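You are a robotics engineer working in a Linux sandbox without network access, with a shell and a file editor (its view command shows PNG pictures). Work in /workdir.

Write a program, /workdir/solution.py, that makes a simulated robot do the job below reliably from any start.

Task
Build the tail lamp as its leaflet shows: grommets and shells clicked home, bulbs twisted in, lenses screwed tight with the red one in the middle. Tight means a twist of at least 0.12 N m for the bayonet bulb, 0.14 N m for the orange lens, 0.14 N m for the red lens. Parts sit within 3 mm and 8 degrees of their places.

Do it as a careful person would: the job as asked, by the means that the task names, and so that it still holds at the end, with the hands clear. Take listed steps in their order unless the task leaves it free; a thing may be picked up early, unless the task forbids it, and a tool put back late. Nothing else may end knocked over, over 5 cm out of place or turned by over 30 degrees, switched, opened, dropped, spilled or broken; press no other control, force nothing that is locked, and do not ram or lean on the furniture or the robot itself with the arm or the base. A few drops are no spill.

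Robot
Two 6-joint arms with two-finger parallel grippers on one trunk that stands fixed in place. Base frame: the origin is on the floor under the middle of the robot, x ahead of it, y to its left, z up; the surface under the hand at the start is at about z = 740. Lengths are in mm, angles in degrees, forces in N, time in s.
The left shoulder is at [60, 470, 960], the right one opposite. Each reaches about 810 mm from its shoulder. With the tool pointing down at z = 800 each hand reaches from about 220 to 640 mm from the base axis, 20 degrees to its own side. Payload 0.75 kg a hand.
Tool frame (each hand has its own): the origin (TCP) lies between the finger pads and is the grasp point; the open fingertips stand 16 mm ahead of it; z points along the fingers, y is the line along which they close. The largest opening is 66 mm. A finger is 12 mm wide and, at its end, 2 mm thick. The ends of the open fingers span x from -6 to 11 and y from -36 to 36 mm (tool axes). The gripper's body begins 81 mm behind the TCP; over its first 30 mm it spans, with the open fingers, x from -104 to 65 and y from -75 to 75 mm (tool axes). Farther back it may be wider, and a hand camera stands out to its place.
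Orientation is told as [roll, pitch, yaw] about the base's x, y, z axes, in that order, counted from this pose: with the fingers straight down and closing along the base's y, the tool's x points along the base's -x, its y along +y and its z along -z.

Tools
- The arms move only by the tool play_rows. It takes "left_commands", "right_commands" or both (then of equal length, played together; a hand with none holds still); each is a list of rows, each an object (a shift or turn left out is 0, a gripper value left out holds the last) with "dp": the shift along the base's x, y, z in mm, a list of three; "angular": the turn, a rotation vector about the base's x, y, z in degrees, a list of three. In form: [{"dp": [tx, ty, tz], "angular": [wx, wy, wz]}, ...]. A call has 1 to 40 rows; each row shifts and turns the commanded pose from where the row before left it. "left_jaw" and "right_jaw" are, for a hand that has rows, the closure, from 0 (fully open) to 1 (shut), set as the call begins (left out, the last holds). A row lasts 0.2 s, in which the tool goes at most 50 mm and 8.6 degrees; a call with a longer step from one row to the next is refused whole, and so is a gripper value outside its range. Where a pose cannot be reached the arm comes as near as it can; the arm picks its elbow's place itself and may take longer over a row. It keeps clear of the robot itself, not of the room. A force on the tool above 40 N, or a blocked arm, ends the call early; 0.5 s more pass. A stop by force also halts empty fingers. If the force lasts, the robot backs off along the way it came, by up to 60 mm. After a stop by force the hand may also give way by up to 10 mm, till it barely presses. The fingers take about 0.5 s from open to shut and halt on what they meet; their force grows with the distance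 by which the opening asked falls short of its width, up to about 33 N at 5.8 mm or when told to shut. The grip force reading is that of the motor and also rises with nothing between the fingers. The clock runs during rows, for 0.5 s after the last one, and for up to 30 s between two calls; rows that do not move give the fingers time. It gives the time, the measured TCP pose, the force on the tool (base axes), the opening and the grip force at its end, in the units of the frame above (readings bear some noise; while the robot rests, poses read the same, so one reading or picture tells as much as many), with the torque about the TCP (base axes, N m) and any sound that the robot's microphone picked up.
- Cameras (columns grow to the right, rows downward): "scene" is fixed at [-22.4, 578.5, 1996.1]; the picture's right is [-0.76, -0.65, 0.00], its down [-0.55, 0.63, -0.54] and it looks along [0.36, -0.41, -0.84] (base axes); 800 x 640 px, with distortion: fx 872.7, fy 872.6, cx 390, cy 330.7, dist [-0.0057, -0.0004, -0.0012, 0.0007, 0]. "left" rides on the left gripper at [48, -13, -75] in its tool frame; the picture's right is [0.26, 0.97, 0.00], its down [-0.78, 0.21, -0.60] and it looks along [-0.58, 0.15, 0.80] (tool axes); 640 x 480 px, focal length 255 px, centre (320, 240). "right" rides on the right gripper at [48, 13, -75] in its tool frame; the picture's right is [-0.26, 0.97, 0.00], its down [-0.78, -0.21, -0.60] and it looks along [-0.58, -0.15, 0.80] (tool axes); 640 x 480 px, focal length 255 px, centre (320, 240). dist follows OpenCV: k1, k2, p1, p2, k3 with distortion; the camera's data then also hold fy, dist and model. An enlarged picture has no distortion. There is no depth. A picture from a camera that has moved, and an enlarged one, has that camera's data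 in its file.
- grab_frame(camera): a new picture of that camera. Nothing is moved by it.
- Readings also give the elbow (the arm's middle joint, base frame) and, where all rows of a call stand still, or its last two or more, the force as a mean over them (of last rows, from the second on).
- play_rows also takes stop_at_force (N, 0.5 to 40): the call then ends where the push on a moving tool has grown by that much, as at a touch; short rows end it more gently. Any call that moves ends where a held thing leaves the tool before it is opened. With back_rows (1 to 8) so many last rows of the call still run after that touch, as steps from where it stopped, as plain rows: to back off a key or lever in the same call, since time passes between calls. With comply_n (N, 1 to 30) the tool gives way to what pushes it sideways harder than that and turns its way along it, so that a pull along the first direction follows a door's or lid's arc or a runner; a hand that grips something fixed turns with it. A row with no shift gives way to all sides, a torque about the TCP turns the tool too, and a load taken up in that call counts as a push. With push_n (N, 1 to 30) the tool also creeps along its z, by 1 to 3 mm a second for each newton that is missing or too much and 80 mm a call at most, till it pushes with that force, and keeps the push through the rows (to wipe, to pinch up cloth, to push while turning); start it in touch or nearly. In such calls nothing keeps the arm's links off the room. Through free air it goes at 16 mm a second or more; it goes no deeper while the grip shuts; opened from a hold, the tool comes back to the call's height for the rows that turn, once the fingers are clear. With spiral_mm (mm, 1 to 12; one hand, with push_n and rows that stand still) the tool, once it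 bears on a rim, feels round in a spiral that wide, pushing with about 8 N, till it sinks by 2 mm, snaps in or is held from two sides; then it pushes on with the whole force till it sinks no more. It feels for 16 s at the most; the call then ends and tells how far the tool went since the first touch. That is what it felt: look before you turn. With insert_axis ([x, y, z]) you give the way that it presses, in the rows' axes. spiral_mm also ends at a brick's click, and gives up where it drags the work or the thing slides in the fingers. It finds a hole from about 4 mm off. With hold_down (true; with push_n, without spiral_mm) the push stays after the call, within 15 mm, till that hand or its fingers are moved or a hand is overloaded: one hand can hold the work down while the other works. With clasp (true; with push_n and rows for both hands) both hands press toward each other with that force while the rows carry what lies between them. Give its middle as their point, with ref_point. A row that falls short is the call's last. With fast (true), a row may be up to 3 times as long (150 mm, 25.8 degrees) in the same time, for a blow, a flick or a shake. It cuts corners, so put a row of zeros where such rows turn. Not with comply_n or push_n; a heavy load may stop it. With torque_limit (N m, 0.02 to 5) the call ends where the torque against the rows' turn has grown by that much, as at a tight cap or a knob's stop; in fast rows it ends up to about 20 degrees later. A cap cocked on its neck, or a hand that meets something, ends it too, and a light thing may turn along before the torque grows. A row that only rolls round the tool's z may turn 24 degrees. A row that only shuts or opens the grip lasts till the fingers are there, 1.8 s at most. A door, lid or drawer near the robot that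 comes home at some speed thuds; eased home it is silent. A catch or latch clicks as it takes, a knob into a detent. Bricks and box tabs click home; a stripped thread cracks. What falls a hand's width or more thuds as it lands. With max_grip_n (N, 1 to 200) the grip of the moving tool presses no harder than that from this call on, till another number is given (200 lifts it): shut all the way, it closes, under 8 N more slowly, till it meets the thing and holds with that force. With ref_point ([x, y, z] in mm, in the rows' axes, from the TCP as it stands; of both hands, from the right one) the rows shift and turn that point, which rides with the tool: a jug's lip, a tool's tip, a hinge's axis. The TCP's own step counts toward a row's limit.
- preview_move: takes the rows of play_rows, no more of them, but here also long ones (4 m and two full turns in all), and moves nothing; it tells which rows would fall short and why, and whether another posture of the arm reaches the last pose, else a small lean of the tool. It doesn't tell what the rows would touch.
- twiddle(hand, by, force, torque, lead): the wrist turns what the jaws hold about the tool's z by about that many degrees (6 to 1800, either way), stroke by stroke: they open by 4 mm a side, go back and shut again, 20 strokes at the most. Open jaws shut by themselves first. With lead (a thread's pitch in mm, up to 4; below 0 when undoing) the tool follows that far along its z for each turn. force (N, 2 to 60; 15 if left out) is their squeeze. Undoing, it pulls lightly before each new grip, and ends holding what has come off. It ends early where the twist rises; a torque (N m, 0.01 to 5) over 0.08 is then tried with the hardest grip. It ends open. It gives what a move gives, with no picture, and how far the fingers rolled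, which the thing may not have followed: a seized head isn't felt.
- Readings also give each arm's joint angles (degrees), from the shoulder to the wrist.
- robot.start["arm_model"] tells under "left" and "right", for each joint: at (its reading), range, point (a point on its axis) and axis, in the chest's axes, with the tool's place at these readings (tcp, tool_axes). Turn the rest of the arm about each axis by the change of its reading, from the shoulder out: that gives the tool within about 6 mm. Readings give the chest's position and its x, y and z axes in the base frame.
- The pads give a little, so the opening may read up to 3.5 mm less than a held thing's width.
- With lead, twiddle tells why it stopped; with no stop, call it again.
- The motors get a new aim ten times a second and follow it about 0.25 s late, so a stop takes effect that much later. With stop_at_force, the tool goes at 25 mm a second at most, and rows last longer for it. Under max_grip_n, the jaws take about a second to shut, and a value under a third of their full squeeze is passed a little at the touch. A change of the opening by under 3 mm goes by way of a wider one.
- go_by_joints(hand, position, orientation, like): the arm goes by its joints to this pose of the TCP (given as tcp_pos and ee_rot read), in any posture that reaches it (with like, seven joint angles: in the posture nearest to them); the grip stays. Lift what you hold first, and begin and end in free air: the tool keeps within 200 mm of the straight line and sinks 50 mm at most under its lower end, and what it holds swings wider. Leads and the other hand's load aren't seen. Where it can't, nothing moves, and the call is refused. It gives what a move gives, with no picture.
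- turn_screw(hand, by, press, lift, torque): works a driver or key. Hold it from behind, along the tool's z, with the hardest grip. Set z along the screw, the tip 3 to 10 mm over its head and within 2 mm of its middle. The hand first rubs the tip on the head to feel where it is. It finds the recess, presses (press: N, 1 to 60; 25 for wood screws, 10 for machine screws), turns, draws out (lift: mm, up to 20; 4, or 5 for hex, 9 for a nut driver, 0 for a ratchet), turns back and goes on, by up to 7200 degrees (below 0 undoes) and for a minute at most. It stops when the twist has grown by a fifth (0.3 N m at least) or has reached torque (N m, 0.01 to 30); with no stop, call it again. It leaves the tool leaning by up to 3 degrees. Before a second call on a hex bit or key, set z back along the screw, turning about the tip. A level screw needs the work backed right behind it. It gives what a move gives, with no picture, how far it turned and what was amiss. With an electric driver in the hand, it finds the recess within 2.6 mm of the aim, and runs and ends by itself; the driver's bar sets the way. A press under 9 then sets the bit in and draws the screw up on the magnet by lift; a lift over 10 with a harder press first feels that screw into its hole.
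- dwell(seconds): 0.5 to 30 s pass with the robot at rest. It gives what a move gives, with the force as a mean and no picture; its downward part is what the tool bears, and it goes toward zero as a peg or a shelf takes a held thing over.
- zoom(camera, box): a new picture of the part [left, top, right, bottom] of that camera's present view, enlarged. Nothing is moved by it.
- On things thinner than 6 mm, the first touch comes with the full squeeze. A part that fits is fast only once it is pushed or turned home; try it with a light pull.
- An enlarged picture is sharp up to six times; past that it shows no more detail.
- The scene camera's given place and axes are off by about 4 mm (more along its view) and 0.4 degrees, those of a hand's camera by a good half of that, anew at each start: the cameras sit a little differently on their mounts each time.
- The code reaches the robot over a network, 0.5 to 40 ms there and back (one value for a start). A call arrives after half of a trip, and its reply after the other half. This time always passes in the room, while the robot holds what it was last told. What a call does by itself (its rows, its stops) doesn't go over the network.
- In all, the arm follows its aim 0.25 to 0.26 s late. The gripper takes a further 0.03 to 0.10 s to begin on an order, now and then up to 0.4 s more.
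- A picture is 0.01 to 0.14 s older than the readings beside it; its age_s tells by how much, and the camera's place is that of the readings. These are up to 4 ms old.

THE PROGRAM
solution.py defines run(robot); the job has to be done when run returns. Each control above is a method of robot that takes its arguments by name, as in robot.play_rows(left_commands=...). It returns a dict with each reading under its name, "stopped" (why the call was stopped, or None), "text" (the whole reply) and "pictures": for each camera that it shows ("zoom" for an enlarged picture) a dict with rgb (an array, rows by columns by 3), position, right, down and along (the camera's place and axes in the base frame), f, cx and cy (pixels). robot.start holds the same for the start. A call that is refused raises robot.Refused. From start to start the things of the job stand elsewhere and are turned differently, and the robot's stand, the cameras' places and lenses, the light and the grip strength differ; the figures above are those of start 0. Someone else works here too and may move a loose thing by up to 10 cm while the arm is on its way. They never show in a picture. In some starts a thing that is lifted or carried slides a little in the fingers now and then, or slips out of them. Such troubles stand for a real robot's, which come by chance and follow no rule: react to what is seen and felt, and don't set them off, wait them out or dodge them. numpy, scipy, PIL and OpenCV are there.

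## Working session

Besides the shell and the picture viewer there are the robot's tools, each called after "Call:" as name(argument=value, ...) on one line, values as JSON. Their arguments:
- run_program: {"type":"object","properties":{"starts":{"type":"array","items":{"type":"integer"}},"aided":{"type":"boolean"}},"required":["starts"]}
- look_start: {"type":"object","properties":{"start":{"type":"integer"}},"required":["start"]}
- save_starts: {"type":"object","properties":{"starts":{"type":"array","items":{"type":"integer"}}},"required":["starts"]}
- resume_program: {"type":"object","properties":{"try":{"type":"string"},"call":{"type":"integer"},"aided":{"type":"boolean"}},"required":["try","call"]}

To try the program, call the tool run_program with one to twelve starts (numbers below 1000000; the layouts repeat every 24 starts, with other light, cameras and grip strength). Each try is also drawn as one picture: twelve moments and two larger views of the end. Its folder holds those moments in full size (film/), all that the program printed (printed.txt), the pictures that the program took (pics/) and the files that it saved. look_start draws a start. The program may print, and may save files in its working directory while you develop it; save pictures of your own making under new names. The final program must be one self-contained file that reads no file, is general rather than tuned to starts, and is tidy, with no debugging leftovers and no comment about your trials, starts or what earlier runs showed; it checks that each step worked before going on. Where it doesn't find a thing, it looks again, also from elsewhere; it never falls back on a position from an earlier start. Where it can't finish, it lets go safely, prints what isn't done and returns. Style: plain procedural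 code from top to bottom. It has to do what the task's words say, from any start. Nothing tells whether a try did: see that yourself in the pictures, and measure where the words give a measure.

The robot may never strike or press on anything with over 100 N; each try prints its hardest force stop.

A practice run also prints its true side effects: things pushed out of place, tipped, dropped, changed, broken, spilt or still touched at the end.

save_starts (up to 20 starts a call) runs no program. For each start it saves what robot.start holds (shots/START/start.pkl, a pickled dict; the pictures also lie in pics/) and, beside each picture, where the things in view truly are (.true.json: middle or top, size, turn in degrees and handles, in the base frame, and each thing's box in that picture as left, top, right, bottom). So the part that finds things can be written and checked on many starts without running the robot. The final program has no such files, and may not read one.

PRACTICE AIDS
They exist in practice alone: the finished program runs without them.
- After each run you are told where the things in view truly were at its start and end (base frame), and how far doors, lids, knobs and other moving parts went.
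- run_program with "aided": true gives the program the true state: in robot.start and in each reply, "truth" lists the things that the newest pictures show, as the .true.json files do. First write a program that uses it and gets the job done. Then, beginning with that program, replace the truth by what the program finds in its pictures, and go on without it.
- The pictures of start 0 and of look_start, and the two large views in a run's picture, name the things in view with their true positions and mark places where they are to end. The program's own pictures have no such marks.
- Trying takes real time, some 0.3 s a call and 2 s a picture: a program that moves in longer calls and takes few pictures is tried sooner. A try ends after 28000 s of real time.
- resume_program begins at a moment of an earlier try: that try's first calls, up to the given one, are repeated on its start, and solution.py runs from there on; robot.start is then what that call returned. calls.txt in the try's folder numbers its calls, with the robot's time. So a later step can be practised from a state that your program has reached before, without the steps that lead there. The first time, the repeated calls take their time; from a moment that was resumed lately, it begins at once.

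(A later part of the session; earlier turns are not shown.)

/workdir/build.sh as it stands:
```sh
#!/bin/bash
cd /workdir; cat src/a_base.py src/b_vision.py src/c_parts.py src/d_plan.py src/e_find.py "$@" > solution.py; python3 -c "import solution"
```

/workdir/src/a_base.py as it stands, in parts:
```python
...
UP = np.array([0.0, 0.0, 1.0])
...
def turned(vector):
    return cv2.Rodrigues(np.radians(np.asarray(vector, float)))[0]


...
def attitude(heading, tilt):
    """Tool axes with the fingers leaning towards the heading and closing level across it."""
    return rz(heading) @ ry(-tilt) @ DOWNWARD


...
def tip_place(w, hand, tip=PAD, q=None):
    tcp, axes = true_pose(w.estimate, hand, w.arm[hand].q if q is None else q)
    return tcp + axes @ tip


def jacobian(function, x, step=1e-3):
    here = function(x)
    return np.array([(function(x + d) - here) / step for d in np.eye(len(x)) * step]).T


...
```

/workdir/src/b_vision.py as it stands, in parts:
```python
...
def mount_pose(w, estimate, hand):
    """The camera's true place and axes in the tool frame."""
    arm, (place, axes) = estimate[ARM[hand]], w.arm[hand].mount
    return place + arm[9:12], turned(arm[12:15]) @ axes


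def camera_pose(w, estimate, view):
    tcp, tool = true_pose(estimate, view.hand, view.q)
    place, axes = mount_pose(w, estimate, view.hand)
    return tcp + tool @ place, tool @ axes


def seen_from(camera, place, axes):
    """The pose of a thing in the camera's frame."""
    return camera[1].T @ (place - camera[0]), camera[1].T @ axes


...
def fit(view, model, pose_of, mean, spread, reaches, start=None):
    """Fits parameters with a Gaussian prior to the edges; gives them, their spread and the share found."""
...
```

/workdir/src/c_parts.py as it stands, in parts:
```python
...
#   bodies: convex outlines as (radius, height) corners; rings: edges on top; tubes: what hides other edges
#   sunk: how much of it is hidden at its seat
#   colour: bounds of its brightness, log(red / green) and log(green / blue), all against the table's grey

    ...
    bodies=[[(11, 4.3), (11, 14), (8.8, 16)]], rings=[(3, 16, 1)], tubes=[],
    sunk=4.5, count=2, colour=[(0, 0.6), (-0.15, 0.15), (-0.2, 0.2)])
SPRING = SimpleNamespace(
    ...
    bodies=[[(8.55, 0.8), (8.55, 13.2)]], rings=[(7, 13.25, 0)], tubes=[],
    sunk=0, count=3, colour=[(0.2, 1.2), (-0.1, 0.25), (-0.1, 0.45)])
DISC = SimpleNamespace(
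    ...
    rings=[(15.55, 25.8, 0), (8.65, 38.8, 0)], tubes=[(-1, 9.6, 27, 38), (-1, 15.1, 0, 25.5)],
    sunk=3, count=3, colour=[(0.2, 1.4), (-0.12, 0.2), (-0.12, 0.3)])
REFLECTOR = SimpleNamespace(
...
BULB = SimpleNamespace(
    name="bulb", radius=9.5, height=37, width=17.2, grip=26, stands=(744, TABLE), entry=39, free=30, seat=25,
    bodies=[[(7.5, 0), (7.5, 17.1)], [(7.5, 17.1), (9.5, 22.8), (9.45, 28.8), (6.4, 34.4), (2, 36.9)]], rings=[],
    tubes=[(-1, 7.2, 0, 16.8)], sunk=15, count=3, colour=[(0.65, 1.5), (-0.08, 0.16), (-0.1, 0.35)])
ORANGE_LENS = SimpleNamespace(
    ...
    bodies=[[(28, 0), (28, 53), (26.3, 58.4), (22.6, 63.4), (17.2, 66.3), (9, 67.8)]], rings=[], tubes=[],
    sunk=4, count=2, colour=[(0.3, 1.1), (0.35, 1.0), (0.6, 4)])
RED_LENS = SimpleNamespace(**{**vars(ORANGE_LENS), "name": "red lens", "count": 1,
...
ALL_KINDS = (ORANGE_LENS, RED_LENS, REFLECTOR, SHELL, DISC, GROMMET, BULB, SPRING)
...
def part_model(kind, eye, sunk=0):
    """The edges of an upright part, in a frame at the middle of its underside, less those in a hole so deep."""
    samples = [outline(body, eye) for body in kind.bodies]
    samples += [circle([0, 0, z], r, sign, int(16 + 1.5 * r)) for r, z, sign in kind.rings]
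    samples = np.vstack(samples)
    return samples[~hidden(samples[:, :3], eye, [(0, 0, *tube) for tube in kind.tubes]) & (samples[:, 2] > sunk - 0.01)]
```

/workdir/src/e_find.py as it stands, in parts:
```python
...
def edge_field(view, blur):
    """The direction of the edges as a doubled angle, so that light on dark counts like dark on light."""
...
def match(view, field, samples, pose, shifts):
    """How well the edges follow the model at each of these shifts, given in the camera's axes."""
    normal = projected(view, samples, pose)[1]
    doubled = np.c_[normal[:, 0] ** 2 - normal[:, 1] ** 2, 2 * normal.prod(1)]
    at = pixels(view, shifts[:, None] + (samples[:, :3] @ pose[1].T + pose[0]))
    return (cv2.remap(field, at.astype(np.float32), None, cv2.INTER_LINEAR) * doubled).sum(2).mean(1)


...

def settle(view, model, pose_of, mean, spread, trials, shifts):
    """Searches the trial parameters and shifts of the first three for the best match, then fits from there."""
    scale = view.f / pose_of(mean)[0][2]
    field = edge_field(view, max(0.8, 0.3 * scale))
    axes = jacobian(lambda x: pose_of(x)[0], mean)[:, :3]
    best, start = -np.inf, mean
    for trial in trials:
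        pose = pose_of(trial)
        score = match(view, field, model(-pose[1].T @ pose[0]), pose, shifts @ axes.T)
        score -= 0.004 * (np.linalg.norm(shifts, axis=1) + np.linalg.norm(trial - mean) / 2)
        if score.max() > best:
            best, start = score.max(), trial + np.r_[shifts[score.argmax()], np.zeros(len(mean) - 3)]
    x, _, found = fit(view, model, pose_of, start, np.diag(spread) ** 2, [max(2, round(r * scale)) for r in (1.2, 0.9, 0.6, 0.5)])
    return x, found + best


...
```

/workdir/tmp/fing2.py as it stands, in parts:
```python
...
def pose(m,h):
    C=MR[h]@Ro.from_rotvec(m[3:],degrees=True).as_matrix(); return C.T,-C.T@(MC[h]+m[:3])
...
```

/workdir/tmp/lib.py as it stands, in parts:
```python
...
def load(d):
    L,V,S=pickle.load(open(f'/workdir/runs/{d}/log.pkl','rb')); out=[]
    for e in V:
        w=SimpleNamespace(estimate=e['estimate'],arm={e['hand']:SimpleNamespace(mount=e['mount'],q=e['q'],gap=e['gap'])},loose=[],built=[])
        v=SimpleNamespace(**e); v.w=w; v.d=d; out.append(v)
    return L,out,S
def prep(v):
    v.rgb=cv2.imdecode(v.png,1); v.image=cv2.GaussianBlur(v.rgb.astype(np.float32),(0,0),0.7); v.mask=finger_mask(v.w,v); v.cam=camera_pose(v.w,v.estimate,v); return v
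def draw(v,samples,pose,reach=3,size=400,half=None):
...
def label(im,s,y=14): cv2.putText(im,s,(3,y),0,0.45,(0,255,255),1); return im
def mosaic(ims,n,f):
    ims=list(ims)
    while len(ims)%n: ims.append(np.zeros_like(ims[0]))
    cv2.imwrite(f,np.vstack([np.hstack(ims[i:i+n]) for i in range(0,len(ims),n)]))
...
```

View /workdir/tmp/o.png

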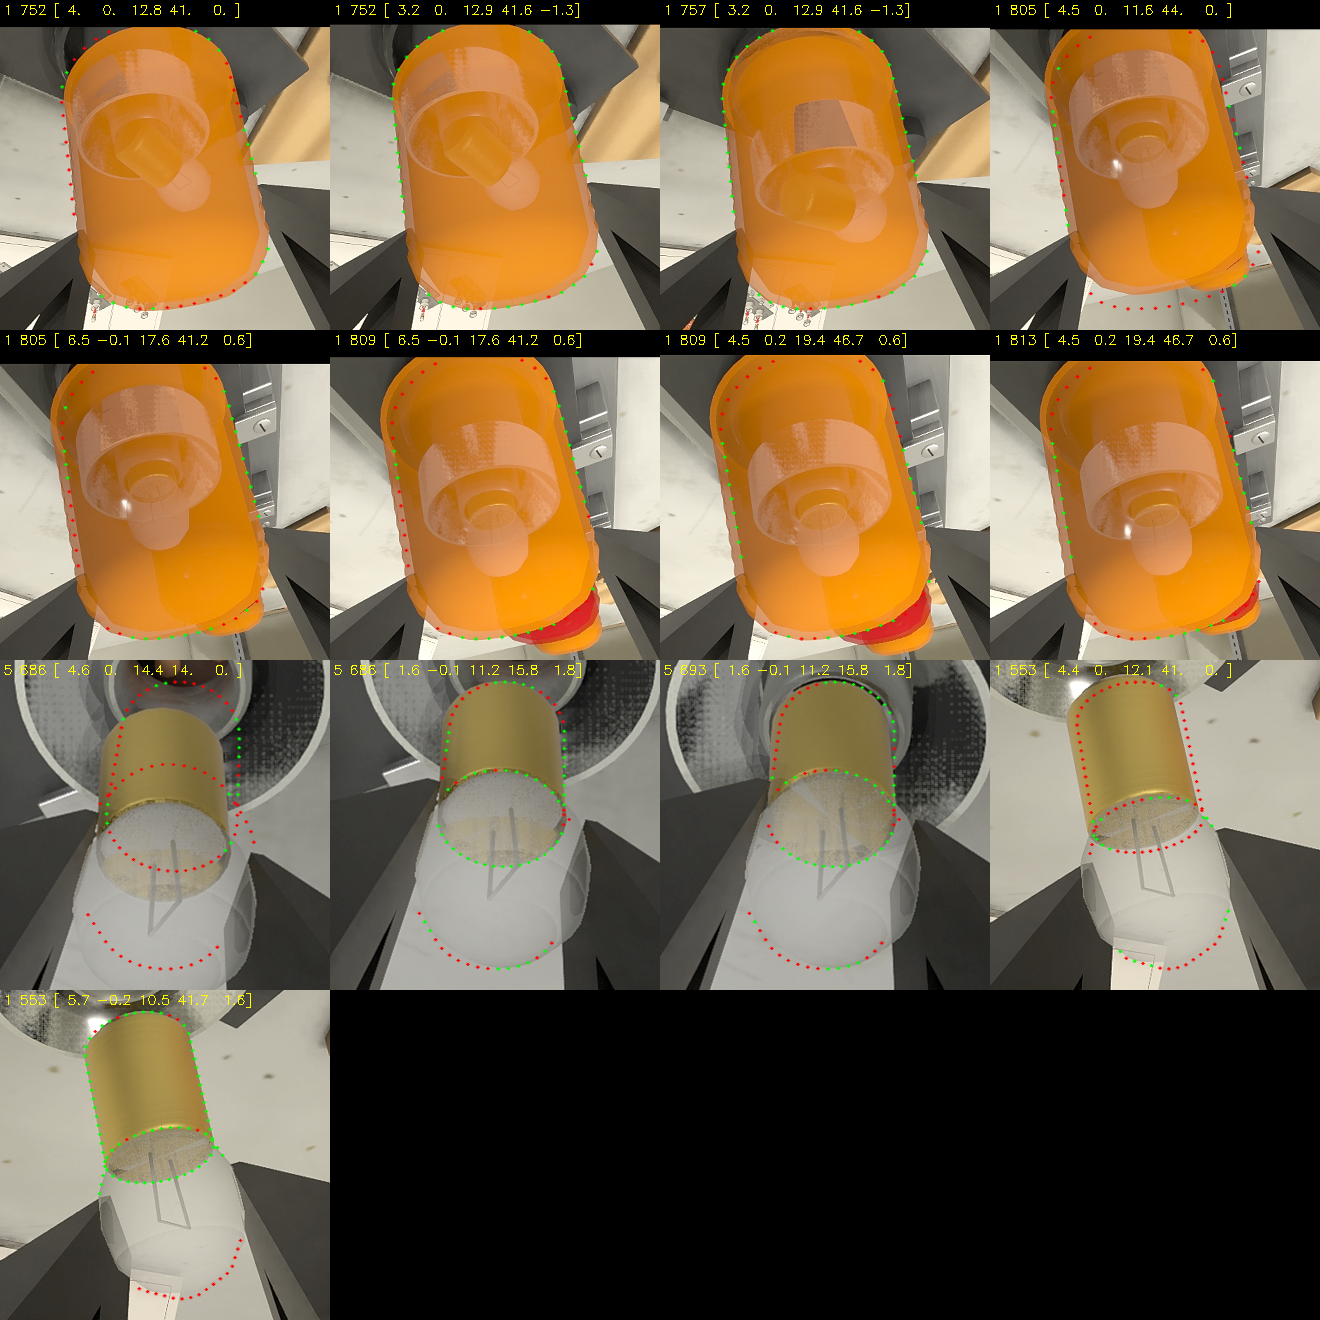

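```bash
cd /workdir && cat > tmp/held2.py <<'E'
from lib import *
K={k.name:k for k in ALL_KINDS}
ims=[]
for d,ns in (('024_start5',(686,693)),('025_start1',(805,813))):
    L,V,S=load(d)
    for i,v in enumerate(V):
        if v.n in ns and 'sight_held' in v.caller:
            prep(v); kind=K[v.held[0]]; mount=mount_pose(v.w,v.estimate,v.hand); print(v.box, v.f)
            def in_tool(x):
                axes = turned([x[4], 0, 0]) @ attitude(0, x[3]).T
                return x[:3]-axes[:,2]*kind.grip,axes
            mean=v.held[2]*[1,0,1,1,0]
            out=[]
            for lean in range(-32,33,4):
                x,merit=settle(v,lambda eye: part_model(kind,eye),lambda x: seen_from(mount,*in_tool(x)),mean,[4,.6,4,4,1.5],[mean+[0,0,0,lean,0]],np.mgrid[-14:14.1:0.7,0:1,-14:14.1:0.7].reshape(3,-1).T)
                out.append((merit,x))
            out.sort(key=lambda p:-p[0]); print(d,v.n,[(round(m,2),x.round(1).tolist()) for m,x in out[:5]])
            x=out[0][1]; pose=seen_from(mount,*in_tool(x))
            ims.append(label(draw(v,part_model(kind,-pose[1].T@pose[0]),pose,size=480),'%s %d %s'%(d[-1],v.n,np.round(x,1))))
L,V,S=load('024_start5')
v=[v for v in V if v.n==677][0]; prep(v); pose=seen_from(v.cam,np.array([393.7,-66.5,743.4]),np.eye(3))
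ims.append(draw(v,part_model(BULB,-pose[1].T@pose[0],10),pose,size=480))
mosaic(ims,3,'/workdir/tmp/o.png')
E
cd tmp && python3 held2.py
```

```text
[225, 112, 416, 255] 853.3
024_start5 686 [(np.float64(1.1), [1.8, 0.1, 10.8, 15.3, 3.6]), (np.float64(1.1), [2.0, 0.0, 10.6, 15.0, 3.7]), (np.float64(0.96), [1.5, -0.0, 11.2, 16.2, 2.2]), (np.float64(0.94), [1.6, 0.0, 11.3, 15.1, 2.6]), (np.float64(0.72), [-0.9, -0.2, 13.0, 22.0, 2.2])]
[222, 122, 414, 266] 848.8
024_start5 693 [(np.float64(0.97), [2.5, -0.2, 9.9, 14.9, 2.3]), (np.float64(0.96), [1.9, -0.2, 10.5, 15.9, 2.0]), (np.float64(0.93), [1.4, 0.0, 11.3, 17.6, 1.5]), (np.float64(0.9), [1.1, 0.2, 11.9, 18.1, 1.7]), (np.float64(0.76), [-0.3, 0.0, 12.5, 22.4, 1.4])]
[128, 35, 496, 311] 442.9
025_start1 805 [(np.float64(1.15), [6.7, 0.5, 21.0, 47.1, 2.8]), (np.float64(0.98), [4.5, 0.3, 19.3, 46.8, 1.0]), (np.float64(0.98), [4.8, 0.3, 19.1, 44.9, 1.7]), (np.float64(0.97), [4.6, 0.2, 19.3, 46.0, 1.1]), (np.float64(0.81), [8.7, -0.3, 15.6, 35.1, 0.1])]
[138, 35, 487, 296] 467.0
025_start1 813 [(np.float64(1.24), [6.9, 0.5, 20.8, 46.8, 2.9]), (np.float64(1.07), [4.8, 0.3, 19.2, 45.0, 1.6]), (np.float64(1.03), [4.6, 0.3, 19.3, 45.9, 1.4]), (np.float64(0.96), [6.8, 0.2, 18.5, 38.3, 0.6]), (np.float64(0.92), [7.3, 0.2, 18.2, 36.7, 0.4])]
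```

View /workdir/tmp/o.png

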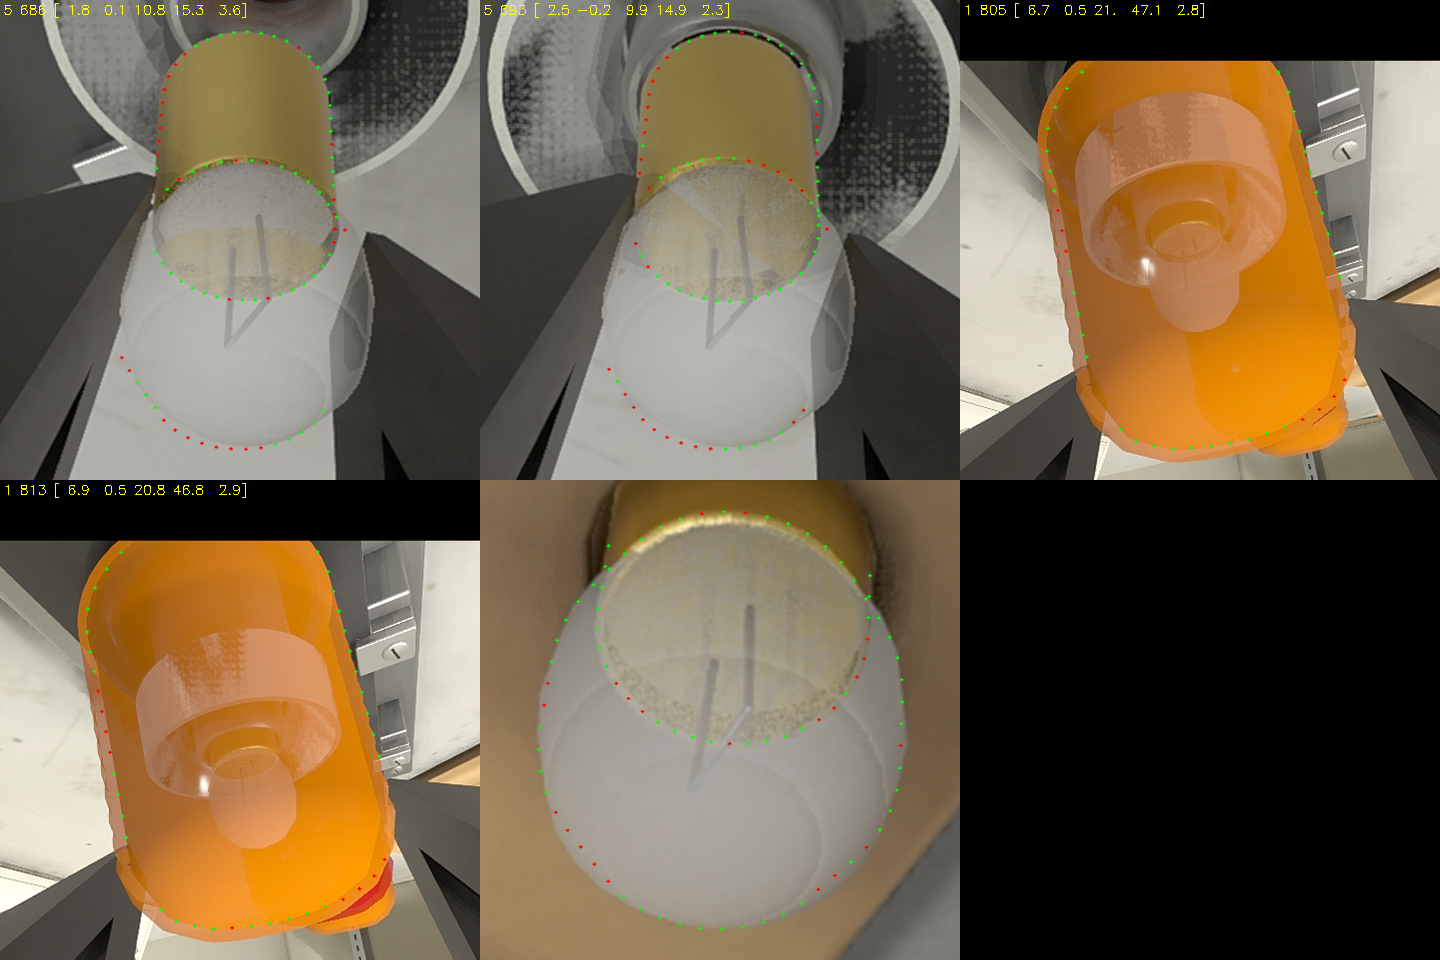

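```bash
cd /workdir && for d in 024_start1 024_start2 024_start5; do echo $d; grep "held \|shut" runs/$d/notes.txt | cut -c1-130 | sed 's/  */ /g' | awk '/shut/{s=$0; n=0; next} {n++; if(n==1) print substr(s,index(s,"shut")) " || " $0; else if(n==2) print "      " substr($0,index($0,"change"))}' | paste - - | cut -c1-220; done
```

```text
024_start1
shut 20.5 [0.5 0.6 0.1] 0.8 || [54 108s] held grommet [ 3.5 -0.4 11.7 0.7 0. ] change [-0.8 -0.4 -0.4 -1.3 0. ] merit 1.32	      change [ 0.8 0.3 -1. 3.6 -0.9] merit 1.15
shut 20.6 [-0.3 0.1 0.3] 0.0 || [92 152s] held grommet [ 5.1 -0.4 11.7 0.7 0.4] change [ 1.5 -0.4 -0.6 -1.3 0.4] merit 1.62	      change [ 0. -0. -0. -0. -0.] merit 1.60
shut 20.5 [-0.3 0.4 -1.1] -0.1 || [123 194s] held grommet [ 2.5 0.4 10.5 0.4 0. ] change [-0.6 0.4 -0.5 -1.6 0. ] merit 1.47	      change [ 1.7 -0.4 -2.3 4.5 0.4] merit 1.17
shut 16.8 [-1.2 0.1 0.5] 0.2 || [183 256s] held spring [ 3.8 0.2 12.9 28. 0.1] change [ 0.9 0.2 -0.2 -4. 0.1] merit 1.38	      change [-2.8 -0. 5.1 -1.7 0. ] merit 1.05
shut 16.2 [0.1 0.5 0.4] 0.4 || [221 295s] held spring [ 3.2 0.2 13. 15. 0. ] change [-0.3 0.2 0.6 1. 0. ] merit 1.37	      change [-1.1 0.2 1.9 -7.3 -0.5] merit 1.26
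shut 15.6 [-0.9 0.9 0.4] -0.6 || [263 340s] held spring [ 3. 0.2 12.5 1.9 -0.5] change [ 0.5 0.2 0.1 -0.1 -0.5] merit 1.35	      change [ 0. -0.1 -0. -1.8 0.9] merit 1.30
shut 24.4 [-0.3 0.6 0.3] -0.2 || [288 371s] held rivet disc [ 4. 0.3 12.3 31.9 -0.1] change [ 0.2 0.3 0.1 -0.1 -0.1] merit 1.64	      change [ 0. -0. -0. -0. 0.] merit 1.56
shut 24.5 [-0.1 -0.5 0.1] -0.1 || [315 401s] held rivet disc [ 3.5 0.3 12.1 13.6 -0.1] change [-0.2 0.3 -0.1 -0.4 -0.1] merit 1.55	      change [-0. -0. 0. -0.1 0.1] merit 1.57
shut 24.6 [0. 0.1 0.4] 0.7 || [342 432s] held rivet disc [ 3.6 0.3 12.2 2.7 -0.2] change [-0.1 0.3 -0.2 0.7 -0.2] merit 1.54	      change [-0. 0. 0. 0. -0.] merit 1.43
shut 30.0 [ 1. -0.6 1.5] 0.3 || [365 461s] held shell [ 4. 0.1 13.3 32.2 -0.9] change [-1.2 0.1 0.6 0.2 -0.9] merit 1.50	      change [-0. 0. 0. 0.1 0. ] merit 1.49
shut 30.4 [ 0.9 -0.9 1.3] 0.5 || [396 497s] held shell [ 4. 0.1 13.2 14.5 0.3] change [-1.1 0.1 0.3 0.5 0.3] merit 1.60	      change [ 0. -0. -0. 0. 0.] merit 1.52
shut 30.2 [0.6 0.1 0.5] 3.6 || [429 532s] held shell [ 3.9 0.1 13.4 2.7 -0.1] change [-0.4 0.1 0.9 0.7 -0.1] merit 1.50	      change [-0. 0. -0. -0.1 -0. ] merit 1.52
shut 41.3 [-0. -0.6 -0. ] 1.1 || [463 578s] held reflector [ 4.2 -0.2 11.4 41.4 1.5] change [ 0.9 -0.2 -0.9 0.4 1.5] merit 1.15	      change [-0. 0. 0. -0.1 0.1] merit 1.10
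shut 41.0 [-1. 1.2 1. ] -0.2 || [491 611s] held reflector [ 4.8 -0.3 13.2 23.5 0.3] change [ 0.2 -0.3 0.5 0.5 0.3] merit 1.07	      change [-0.1 -0. 0.2 -0. -0. ] merit 1.15
shut 41.9 [0.3 0.3 0.9] 0.4 || [517 641s] held reflector [ 4. -0.2 13.1 8.1 0.1] change [-0.1 -0.2 0.2 0.1 0.1] merit 1.37	      change [-0. 0. 0.1 -0.1 0.2] merit 1.38
shut 17.4 [0.4 0.4 0.6] 1.7 || [553 684s] held bulb [ 5.7 -0.2 10.5 41.7 1.6] change [ 1.3 -0.2 -1.6 0.7 1.6] merit 1.24	      change [ 0.2 0.1 -0.5 0.2 0. ] merit 1.27
shut 17.1 [-0.7 0.2 -0.2] 0.7 || [580 717s] held bulb [ 5.7 -0.1 9.8 21.8 0.4] change [ 2. -0.1 -2. -1.2 0.4] merit 1.38	      change [ 0.1 -0. -0.2 -0.2 -0.2] merit 1.38
shut 17.3 [-0.4 -0.5 0.2] 0.2 || [607 748s] held bulb [ 3.9 -0.1 11.8 7.4 0.1] change [ 0.7 -0.1 -0.4 -0.6 0.1] merit 1.47	      change [-0. 0. 0.1 -0.1 0.2] merit 1.40
024_start2
shut 20.9 [-0.2 0.2 -0.3] 0.6 || [49 94s] held grommet [ 4.2 -0.3 10.4 -0.3 0.6] change [ 0.7 -0.3 -1.4 -2.3 0.6] merit 1.20	      change [ 0.8 0.3 -0.8 5.4 -1.4] merit 1.07
shut 20.2 [-0.6 0. -0.4] -0.6 || [92 142s] held grommet [ 2.8 -0.4 14.8 0.7 0.3] change [-0.7 -0.4 3.2 -1.3 0.3] merit 1.60	      change [ 0. 0. -0. 0. 0.] merit 1.56
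shut 20.7 [ 0.5 -0.7 -0.3] 0.0 || [120 181s] held grommet [ 4. 0.4 9.6 0.3 -0.2] change [-0.5 0.4 -2. -1.7 -0.2] merit 1.36	      change [ 1. -0.3 -1.2 4.5 1. ] merit 1.12
shut 16.2 [1.3 1. 0.7] 0.1 || [166 230s] held spring [ 4.5 0.2 11.4 22.5 0. ] change [-0.8 0.2 -0.4 -6.5 0. ] merit 1.25	      change [-1.8 0.2 2. 5.3 0.4] merit 1.23
shut 16.9 [-0.1 -1.1 0.5] 0.2 || [199 267s] held spring [ 4.8 0.2 9.4 10.5 -0.1] change [-0. 0.2 -2.8 -3.5 -0.1] merit 1.43	      change [-0.2 -0.1 0.3 0.2 -0.1] merit 1.40
shut 16.5 [-1.8 -0. -0.4] 0.6 || [232 309s] STOPPED stopped in row 9 (left hand): the held thing left the tool; the commanded pose is now the measured one	      <run_path>.Trouble: stopped in row 9 (left hand): the held 
024_start5
shut 20.9 [ 0.6 0.8 -0.2] -0.5 || [51 99s] held grommet [ 2.7 -0.3 11.2 0.7 -0.2] change [-1.9 -0.3 -0.6 -1.3 -0.2] merit 1.43	      change [ 0.5 0.1 -0.8 1.1 -0.2] merit 1.17
shut 20.5 [1.3 0.4 0. ] -0.5 || [88 141s] held grommet [ 4.1 -0.3 11. -0.1 0.8] change [-0.3 -0.3 -1. -2.1 0.8] merit 1.61	      change [ 0. 0. -0. -0. -0.] merit 1.58
shut 20.6 [-0.3 0.5 0.1] -0.1 || [131 214s] held grommet [ 0.4 0.4 12.8 0.9 -0.4] change [-2.7 0.4 0.6 -1.1 -0.4] merit 1.46	      change [ 1.9 -0.4 -2.6 4.8 0.4] merit 1.28
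shut 16.2 [ 1.2 -0.2 0.3] -0.8 || [203 284s] held spring [ 3.6 0.3 11.5 23. 0.1] change [-1.2 0.3 -0.2 -6. 0.1] merit 1.29	      change [-0.7 -0.2 0.9 -1.5 0.2] merit 1.15
shut 16.1 [-0.1 -0.5 0.3] 0.4 || [357 420s] held spring [ 2.9 0.2 10.7 12.4 -0.2] change [-1.2 0.2 -1.5 -1.6 -0.2] merit 1.38	      change [-1.6 0. 2. -4.2 0.1] merit 1.37
shut 16.7 [ 0.7 -0.2 0.9] -1.0 || [389 456s] held spring [ 4.5 0.2 11.6 2.1 0.1] change [ 0.1 0.2 -1.3 0.1 0.1] merit 1.33	      change [ 2. -0.1 -3.4 2.2 0.2] merit 1.22
shut 24.0 [0.8 0.7 0.8] 0.2 || [425 496s] held rivet disc [ 4.4 0.3 11.7 28.7 0.1] change [-0.6 0.3 -0.5 -0.3 0.1] merit 1.62	      change [-0.2 0. 0.4 -0.1 -0.1] merit 1.53
shut 24.8 [ 0.7 -0.4 1. ] 0.6 || [454 528s] held rivet disc [ 3.4 0.2 12.3 13.5 -0.7] change [-1.3 0.2 -0.4 -0.5 -0.7] merit 1.52	      change [ 0.1 -0. -0.1 -0.2 0.2] merit 1.47
shut 24.6 [-0.4 -0.2 0.6] -0.1 || [479 558s] held rivet disc [ 2.8 0.2 11.7 2. -0.1] change [-0.5 0.2 -0.9 -0. -0.1] merit 1.51	      change [-0. 0. 0.1 -0. -0.1] merit 1.44
shut 30.3 [-0. 0.1 0.7] 1.1 || [504 588s] held shell [ 3. 0.1 12.4 29.3 -0.5] change [-0.9 0.1 -0.2 0.3 -0.5] merit 1.52	      change [-0. 0. 0.1 0.1 -0. ] merit 1.51
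shut 30.3 [ 0.2 -1. 1.2] 0.0 || [533 623s] held shell [ 4. 0.1 12.7 14.4 -0.3] change [-0.6 0.1 -0.3 0.4 -0.3] merit 1.58	      change [ 0. -0. -0. -0.1 0. ] merit 1.55
shut 30.4 [0.4 0.2 0. ] 0.4 || [571 664s] held shell [ 3.5 0.1 12. 2.4 0.1] change [-0.5 0.1 -0.1 0.4 0.1] merit 1.49	      change [-0. 0. -0. -0.3 -0.1] merit 1.54
shut 41.7 [0.8 0.8 1. ] 1.8 || [604 706s] held reflector [ 3.3 -0.5 13. 40.9 -0.3] change [-1.4 -0.5 0.6 -0.1 -0.3] merit 1.17	      change [-0. 0.1 -0. -0.1 -0. ] merit 1.32
shut 42.0 [-0.8 0.3 -0.3] 0.4 || [629 735s] held reflector [ 3. -0.2 11.9 23.5 -0.3] change [-0. -0.2 -0.1 0.5 -0.3] merit 1.14	      change [-0. -0. 0.2 -0. -0. ] merit 1.17
shut 40.7 [ 0.7 -0.4 0.9] -0.2 || [653 765s] held reflector [ 3.4 -0.1 12.3 7.3 -0. ] change [-0.9 -0.1 -0.5 -0.7 -0. ] merit 1.28	      change [-0. -0.1 -0. 0.1 -0.1] merit 1.33
shut 17.1 [ 0.7 -0. 2.6] -1.0 || [686 806s] held bulb [ 1.6 -0.1 11.2 15.8 1.8] change [-3.1 -0.1 -3.2 1.8 1.8] merit 0.96	      change [-0.3 0.1 0.6 0.8 -0.7] merit 0.93
```

```bash
cd /workdir && python3 - <<'E'
import re
s=open('src/e_find.py').read()
i=s.index('def settle(')
s=s[:i]+'''def settle(view, model, pose_of, spread, trials, shifts, cost):
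    """Searches the trial parameters, with shifts of the first three, for the best match and fits from there."""
    still = np.zeros(len(spread))
    scale = view.f / pose_of(still)[0][2]
    field = edge_field(view, max(0.8, 0.3 * scale))
    axes = jacobian(lambda x: pose_of(x)[0], still)[:, :3]
    starts = []
    for trial in trials:
        pose = pose_of(trial)
        score = match(view, field, model(-pose[1].T @ pose[0]), pose, shifts @ axes.T)
        tried = trial + np.c_[shifts, np.zeros((len(shifts), len(spread) - 3))]
        score -= np.linalg.norm(tried * cost, axis=1)
        starts.append((score.max(), tried[score.argmax()]))
    best = -np.inf, still
    for _, start in sorted(starts, key=lambda pair: -pair[0])[:3]:
        x, _, found = fit(view, model, pose_of, start, np.diag(spread) ** 2,
                          [max(2, round(reach * scale)) for reach in (1.2, 0.9, 0.6, 0.5)])
        pose = pose_of(x)
        merit = found + match(view, field, model(-pose[1].T @ pose[0]), pose, np.zeros((1, 3)))[0] - np.linalg.norm(x * cost)
        best = max(best, (merit, x), key=lambda pair: pair[0])
    return best


def grid(xs, ys, zs):
    return np.stack(np.meshgrid(xs, ys, zs), -1).reshape(-1, 3).astype(float)


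def locate(w, hand, part, model):
    """Where a close look shows the part to be, and how well it is seen."""
    kind = part.kind
    view = close_look(w, hand, part.place + UP * kind.height / 2, np.hypot(kind.radius, kind.height / 2) + 10)
    camera, steps = camera_pose(w, w.estimate, view), np.arange(-8.4, 8.5, 0.7)
    merit, shift = settle(view, model, lambda x: seen_from(camera, part.place + x, np.eye(3)), [3, 3, 2], [np.zeros(3)],
                          grid(steps, steps, [0]), 0.004)
    return part.place + shift, merit


def in_tool(held, change=np.zeros(5)):
    """The held part's pose in tool axes, once it has slid (ahead, aside, up) and leant (ahead, aside) by change."""
    axes = turned([held.roll + change[4], 0, 0]) @ attitude(0, held.tilt + change[3]).T
    before = turned([held.roll, 0, 0]) @ attitude(0, held.tilt).T
    return held.tip + before @ (change[:3] + held.kind.grip * UP) - axes[:, 2] * held.kind.grip, axes


def sight_held(w, hand):
    """Measures how the held part sits in the fingers; gives how far its underside has shifted."""
    held = w.arm[hand].held
    kind, mount = held.kind, mount_pose(w, w.estimate, hand)
    view = close_look(w, hand, tip_place(w, hand, held.tip + in_tool(held)[1][:, 2] * (kind.height / 2 - 3)),
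                      np.hypot(kind.radius, kind.height / 2) + 10)

    def pose_of(x):
        place, axes = seen_from(mount, *in_tool(held, x))
        return place, axes * (1 + x[5])

    def model(eye):
        return part_model(kind, eye)

    rolls = (-4, -2, 0, 2, 4) if kind.height > 3 * kind.radius else (-2, 0, 2) if kind.height > 60 else (0,)
    lean = 2.0 if kind.vague < 0.02 else 0.05
    merit, x = settle(view, model, pose_of, [0.8, 0.4, 0.6, lean, lean, kind.vague],
                      [np.array([0, 0, 0, 0, roll, 0]) for roll in rolls],
                      grid(np.arange(-2, 2.1, 0.5), [-0.4, 0, 0.4], [-1, 0, 1]), [0.01, 0.02, 0.02, 0.004, 0.004, 1])
    far_merit, far = settle(view, model, pose_of, [0.8, 0.4, 2, 2 * lean, lean, kind.vague],
                            [np.array([0, 0, 0, more, roll, 0]) for more in range(-24, 25, 4) for roll in rolls],
                            grid(np.arange(-5, 5.1, 0.7), [0], np.arange(-12, 5, 0.7)), [0.015, 0.02, 0.004, 0.004, 0.004, 1])
    P('held', kind.name, 'near', x[:5], '%.3f %.2f' % (x[5], merit), 'far', far[:5], '%.3f %.2f' % (far[5], far_merit))
    if far_merit > merit + 0.12:
        merit, x = far_merit, far
    if merit < 0.8:
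        return 0.0
    before, held.tip = held.tip, in_tool(held, x)[0]
    held.tilt, held.roll = held.tilt + x[3], held.roll + x[4]
    return np.linalg.norm(held.tip - before)
'''
open('src/e_find.py','w').write(s)
s=open('src/c_parts.py').read()
s=s.replace("sunk=4.5, count=2,","sunk=4.5, vague=0.04, count=2,").replace("sunk=0, count=3, colour=[(0.2, 1.2)","sunk=0, vague=0.04, count=3, colour=[(0.2, 1.2)")
s=s.replace("sunk=0, count=3,","sunk=0, vague=0.005, count=3,").replace("sunk=3, count=3,","sunk=3, vague=0.005, count=3,").replace("sunk=15, count=3,","sunk=15, vague=0.015, count=3,").replace("sunk=4, count=2,","sunk=4, vague=0.005, count=2,")
s=s.replace("#   sunk: how much of it is hidden at its seat\n","#   sunk: how much of it is hidden at its seat; vague: by what share its outline may seem too wide or narrow\n")
open('src/c_parts.py','w').write(s)
E
cat > tmp/held3.py <<'E'
from lib import *
K={k.name:k for k in ALL_KINDS}
ims=[]
def P(*a): print('   ',*a)
np.set_printoptions(precision=1)
sel=sys.argv[1:] 
for d in ('024_start1','024_start2','024_start5','025_start1'):
    L,V,S=load(d); held=None; last=-99
    for i,v in enumerate(V):
        if 'sight_held' in v.caller and (not sel or v.held[0].split()[-1] in sel):
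            prep(v); kind=K[v.held[0]]; w=v.w
            if abs(v.held[2][1])<1e-9: held=SimpleNamespace(kind=kind,tip=v.held[1].copy(),tilt=v.held[2][3],roll=0.0); print(d,v.n)
            w.arm[v.hand].held=held
            close_look=lambda *a: v
            t=time.time(); sight_held(w,v.hand); t=time.time()-t
            pose=seen_from(mount_pose(w,w.estimate,v.hand),*in_tool(held))
            ims.append(label(draw(v,part_model(kind,-pose[1].T@pose[0]),pose,size=260),'%s %d %.1fs'%(d[-1],v.n,t)))
mosaic(ims[:30],6,'/workdir/tmp/o.png')
E
cd tmp && python3 held3.py bulb lens grommet spring
```

```text
024_start1 54Traceback (most recent call last):
  File "/workdir/tmp/held3.py", line 15, in <module>
    t=time.time(); sight_held(w,v.hand); t=time.time()-t
                   ~~~~~~~~~~^^^^^^^^^^
  File "<string>", line 171, in sight_held
  File "<string>", line 12, in close_look
AttributeError: 'types.SimpleNamespace' object has no attribute 'f'
```

```bash
cd /workdir/tmp && sed -i 's/^from lib import \*/import lib\nfrom lib import */; s/close_look=lambda/lib.P=P; lib.close_look=lambda/' held3.py && python3 held3.py bulb lens grommet spring
```

```text
024_start1 54
    held grommet near [ 1.  -0.4  0.  -0.   0. ] 0.003 1.36 far [ 0.5 -0.3  1.1 -0.   0. ] -0.008 1.37
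    held grommet near [-0.7  0.2  1.1 -0.  -0. ] 0.001 1.15 far [-0.1  0.  -0.  -0.  -0. ] 0.012 1.16
    held grommet near [ 0.1 -0.   0.  -0.  -0. ] -0.005 1.21 far [ 0.  -0.   0.1 -0.  -0. ] -0.006 1.20
024_start1 92
    held grommet near [-1.2 -0.5  0.1 -0.   0. ] 0.003 1.66 far [-1.7 -0.3  1.  -0.   0. ] -0.006 1.65
    held grommet near [ 0. -0.  0. -0.  0.] 0.004 1.62 far [-0.   0.   0.1 -0.   0. ] 0.002 1.62
024_start1 123
    held grommet near [ 0.8  0.5 -0.  -0.  -0. ] 0.005 1.47 far [ 0.3  0.4  0.9 -0.  -0. ] -0.004 1.46
    held grommet near [-0.1 -0.  -0.   0.   0. ] -0.005 1.16 far [-0.1 -0.   0.1 -4.  -0. ] 0.011 1.16
    held grommet near [-0.1 -0.  -0.   0.   0. ] 0.003 1.38 far [-0.1 -0.  -0.   0.   0. ] 0.003 1.38
    held grommet near [0.1 0.  0.  0.  0. ] -0.003 1.24 far [-0.   0.   0.1  0.   0. ] -0.005 1.24
    held grommet near [ 0.  0. -0.  0.  0.] -0.004 1.26 far [-0. -0.  0.  0.  0.] -0.005 1.26
    held grommet near [ 0.  0. -0.  0. -0.] -0.004 1.25 far [-0. -0.  0.  0.  0.] -0.004 1.25
024_start1 183
    held spring near [-1.3  0.   0.2 -0.  -0. ] 0.000 1.29 far [-0.3  0.3 -0.8 -4.   0. ] 0.009 1.33
    held spring near [-0.  0.  0. -0. -0.] -0.000 1.22 far [-0.1  0.1 -0.1 -4.  -0. ] -0.004 1.30
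    held spring near [ 1.7  0.2 -0.  -0.  -0. ] -0.022 1.23 far [ 0.5  0.1 -0.3 -4.  -0. ] 0.005 1.36
024_start1 221
    held spring near [ 0.   0.2 -0.1  0.   0. ] -0.006 1.40 far [-0.1  0.1  0.1  0.   0. ] -0.008 1.40
    held spring near [-0.  0. -0.  0.  0.] -0.007 1.29 far [ 1.2  0.  -1.6 -4.   0. ] 0.003 1.23
    held spring near [-0.8 -0.2 -0.   0.  -0. ] -0.022 1.20 far [ 0.5  0.3 -3.9 -4.  -0. ] -0.007 1.16
    held spring near [ 1.4  0.1 -0.   0.   0. ] -0.005 1.35 far [ 1.9  0.2 -0.7  0.   0. ] 0.002 1.34
024_start1 263
    held spring near [-0.6  0.2  0.  -0.  -0. ] -0.001 1.35 far [-0.4  0.2 -0.2  0.  -0. ] 0.001 1.34
    held spring near [-0.  0.  0. -0. -0.] -0.003 1.27 far [-0.1  0.4 -6.8 -4.   0. ] -0.035 1.22
024_start1 553
    held bulb near [-1.5 -0.2  0.   0.7  2.1] 0.005 1.36 far [-0.1 -0.2 -0.9  1.1  2.8] 0.017 1.37
    held bulb near [-0.1  0.1  0.1  0.4  0.3] 0.007 1.35 far [-0.   0.1  0.1  0.   0.3] 0.003 1.40
024_start1 580
    held bulb near [-0.8 -0.2 -0.8 -0.1  0.8] 0.016 1.37 far [-1.4 -0.2 -0.4 -0.8  0.5] 0.014 1.35
    held bulb near [-0.5 -0.1  0.1 -1.  -0.5] 0.019 1.36 far [-0.7 -0.1  0.4 -1.  -0.5] 0.017 1.37
024_start1 607
    held bulb near [-0.3 -0.1 -0.8 -0.7  0.5] 0.011 1.47 far [-0.  -0.2 -1.2 -0.6  0.3] 0.014 1.48
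    held bulb near [ 0.  -0.2  0.   0.2 -0.5] 0.006 1.47 far [-0.2 -0.1  0.4  0.2 -0.4] 0.003 1.46
024_start2 49
    held grommet near [-0.1 -0.5  0.  -0.   0. ] 0.003 1.34 far [-0.9 -0.2  1.6 -0.   0. ] -0.012 1.31
    held grommet near [-0.7  0.2  1.1 -0.  -0. ] 0.003 1.09 far [-0.2  0.  -0.  -0.  -0. ] 0.014 1.14
    held grommet near [ 0.1 -0.   0.  -0.   0. ] -0.008 1.20 far [ 0.  -0.   0.2 -0.   0. ] -0.009 1.24
024_start2 92
    held grommet near [-0.2 -0.1 -0.9 -0.   0. ] -0.023 1.62 far [-0.1 -0.2 -1.3 -0.   0. ] -0.020 1.63
    held grommet near [ 0.5 -0.1 -1.  -0.   0. ] -0.013 1.56 far [ 0.6 -0.2 -1.2 -0.   0. ] -0.011 1.57
024_start2 120
    held grommet near [ 0.9  0.6  1.1 -0.  -0. ] 0.011 1.47 far [-0.1  0.2  3.2 -0.  -0. ] -0.012 1.48
    held grommet near [-0.1 -0.  -0.  -0.   0. ] 0.007 1.08 far [-0.7 -0.2  0.5  4.   0. ] 0.015 1.11
    held grommet near [0. 0. 0. 0. 0.] 0.001 1.13 far [-0.7 -0.2  1.7 -4.  -0. ] 0.006 1.15
024_start2 166
    held spring near [0.5 0.1 1.1 0.  0. ] 0.007 1.13 far [ 0.5  0.2  0.9 -4.   0. ] 0.001 1.21
    held spring near [ 1.2  0.2 -0.1 -0.  -0. ] -0.022 1.21 far [ 0.6  0.   0.5  4.  -0. ] -0.011 1.22
    held spring near [ 1.2  0.3 -1.  -0.  -0. ] -0.006 1.21 far [ 0.  0. -0. -0. -0.] -0.021 1.15
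024_start2 199
    held spring near [0.9 0.5 1.1 0.  0. ] 0.017 1.43 far [-1.5  0.1  3.9 -4.  -0. ] -0.014 1.43
    held spring near [-1.1 -0.5  1.  -0.  -0. ] -0.043 1.16 far [-0.2 -0.  -0.1 -4.   0. ] 0.017 1.33
024_start5 51
    held grommet near [ 2.2 -0.5  0.1 -0.   0. ] 0.004 1.45 far [ 0.8 -0.1  2.9 -0.   0. ] -0.025 1.45
    held grommet near [-0.7  0.2  1.1 -0.  -0. ] 0.002 1.15 far [-0.1  0.  -0.  -0.  -0. ] 0.013 1.16
024_start5 88
    held grommet near [ 0.7 -0.5  0.1 -0.   0. ] 0.008 1.51 far [-0.2 -0.2  1.7 -4.   0. ] -0.007 1.57
    held grommet near [-0. -0.  0. -0.  0.] 0.009 1.44 far [-0.1  0.  -0.1 -4.   0. ] 0.010 1.50
024_start5 131
    held grommet near [ 2.   0.2  0.9 -0.  -0. ] -0.013 1.48 far [ 2.   0.2  0.8 -0.  -0. ] -0.013 1.46
    held grommet near [-0.1 -0.1  0.1  0.   0. ] -0.021 1.30 far [ 0.6  0.1 -1.3  0.   0. ] -0.008 1.33
    held grommet near [-0.  -0.   0.1  0.  -0. ] -0.023 1.31 far [ 0.7  0.1 -1.2  0.  -0. ] -0.011 1.32
    held grommet near [-0.  -0.   0.1  0.   0. ] -0.023 1.26 far [ 0.2  0.  -0.3  0.   0. ] -0.019 1.27
    held grommet near [-0.   0.   0.1  0.   0. ] -0.025 1.34 far [-0.8 -0.1  0.4  4.   0. ] 0.005 1.35
    held grommet near [-0.  -0.   0.1  0.   0. ] -0.024 1.24 far [-0.8 -0.1  0.4  4.  -0. ] 0.005 1.33
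    held grommet near [-0.  -0.   0.1  0.   0. ] -0.025 1.30 far [-0.8 -0.1  0.4  4.   0. ] 0.004 1.36
024_start5 203
    held spring near [1.  0.2 1.1 0.  0. ] 0.003 1.12 far [ 1.2  0.2  0.5 -8.   0. ] -0.001 1.22
    held spring near [ 1.1  0.2 -0.1 -0.  -0. ] -0.019 1.24 far [ 2.   0.1 -0.8 -4.  -0. ] -0.019 1.24
    held spring near [ 0. -0. -0. -0. -0.] -0.018 1.27 far [ 2.7  0.  -2.2 -8.  -0. ] -0.005 1.23
    held spring near [ 0.8 -0.2  0.  -0.  -0. ] -0.021 1.13 far [ 2.2 -0.1 -1.2 -8.  -0. ] -0.019 1.27
    held spring near [ 0.3  0.   0.1  0.  -0. ] -0.017 1.28 far [ 0.6  0.1 -0.2  0.   0. ] -0.012 1.32
    held spring near [ 0.1 -0.  -0.   0.  -0. ] -0.016 1.28 far [ 1.3  0.  -1.6 -8.  -0. ] -0.004 1.29
    held spring near [ 0.  0. -0.  0. -0.] -0.016 1.28 far [ 0.7  0.  -0.8 -4.  -0. ] -0.012 1.30
    held spring near [ 0. -0. -0.  0. -0.] -0.016 1.29 far [ 0.7 -0.  -0.8 -4.  -0. ] -0.012 1.27
    held spring near [ 0.  0. -0.  0. -0.] -0.015 1.31 far [-0.  0.  0.  0. -0.] -0.015 1.31
    held spring near [ 0.  0. -0.  0. -0.] -0.015 1.29 far [ 0.7 -0.1 -1.  -8.  -0. ] -0.011 1.30
    held spring near [ 0.1  0.   0.   0.  -0. ] -0.014 1.29 far [ 0.  -0.1 -0.  -4.  -0. ] -0.017 1.32
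    held spring near [ 0.1  0.   0.  -0.  -0. ] -0.011 1.28 far [ 0.  -0.   0.1 -0.  -0. ] -0.013 1.29
    held spring near [ 0.  0. -0. -0. -0.] -0.010 1.27 far [ 0. -0.  0. -0. -0.] -0.012 1.25
024_start5 357
    held spring near [ 1.5  0.3  1.  -0.  -0. ] 0.009 1.28 far [ 0.6  0.1  2.5  4.  -0. ] -0.010 1.35
    held spring near [ 0.9 -0.1  0.1 -0.  -0. ] -0.019 1.34 far [ 0.3 -0.2  0.8 -0.  -0. ] -0.027 1.35
    held spring near [-0.3 -0.1  0.2 -0.  -0. ] -0.015 1.19 far [ 0.6  0.  -0.9 -4.  -0. ] -0.004 1.32
024_start5 389
    held spring near [0.4 0.4 0.  0.  0. ] 0.011 1.31 far [-0.3  0.2  1.4  0.   0. ] -0.002 1.30
    held spring near [ 0.1  0.4  0.  -0.  -0. ] -0.002 1.08 far [ 0.5  0.1 -5.   8.  -0. ] -0.001 1.29
    held spring near [-0.   0.1 -0.1 -0.  -0. ] -0.000 1.33 far [ 0.7 -0.  -1.6  4.  -0. ] -0.007 1.33
    held spring near [ 0.3  0.2  0.1 -0.  -0. ] -0.022 1.14 far [ 1.3  0.1 -2.7  4.  -0. ] 0.000 1.24
024_start5 686
    held bulb near [ 2.2 -0.2  1.  -2.7  1.7] -0.006 0.57 far [1.9 0.2 4.2 0.9 4. ] 0.001 1.24
    held bulb near [-0.5  0.1 -0.  -1.3  0.6] 0.007 1.27 far [-0.6  0.1 -0.  -1.5  0.6] 0.008 1.28
025_start1 752
    held orange lens near [ 1.  -0.1  0.2  0.6 -1.5] 0.002 1.56 far [ 0.7 -0.1  0.5  0.6 -1.4] -0.000 1.60
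    held orange lens near [-0.1 -0.   0.2  0.1 -0.1] 0.002 1.51 far [-0.2  0.1  0.3  0.   0.1] 0.001 1.54
025_start1 779
    held red lens near [ 2.1 -0.2  0.3  0.4 -0.7] 0.002 1.74 far [ 2.  -0.2  0.5  0.4 -0.7] -0.000 1.74
    held red lens near [ 0.1 -0.1  0.1  0.2 -0.2] 0.001 1.78 far [-0.1  0.   0.1  0.  -0. ] 0.000 1.78
025_start1 805
    held orange lens near [ 0.6 -0.1 -1.1  0.8  2.4] -0.000 0.88 far [ 0.6 -0.3 -5.3  0.8  2.4] 0.002 1.36
    held orange lens near [-0.2  0.1  0.  -0.2  0.1] 0.001 1.46 far [-0.7  0.1  0.3 -0.6  0.1] -0.003 1.49
    held orange lens near [-0.  -0.1 -0.  -0.2 -0.2] 0.000 1.45 far [-0.6  0.   0.3 -0.5  0. ] -0.003 1.46
```

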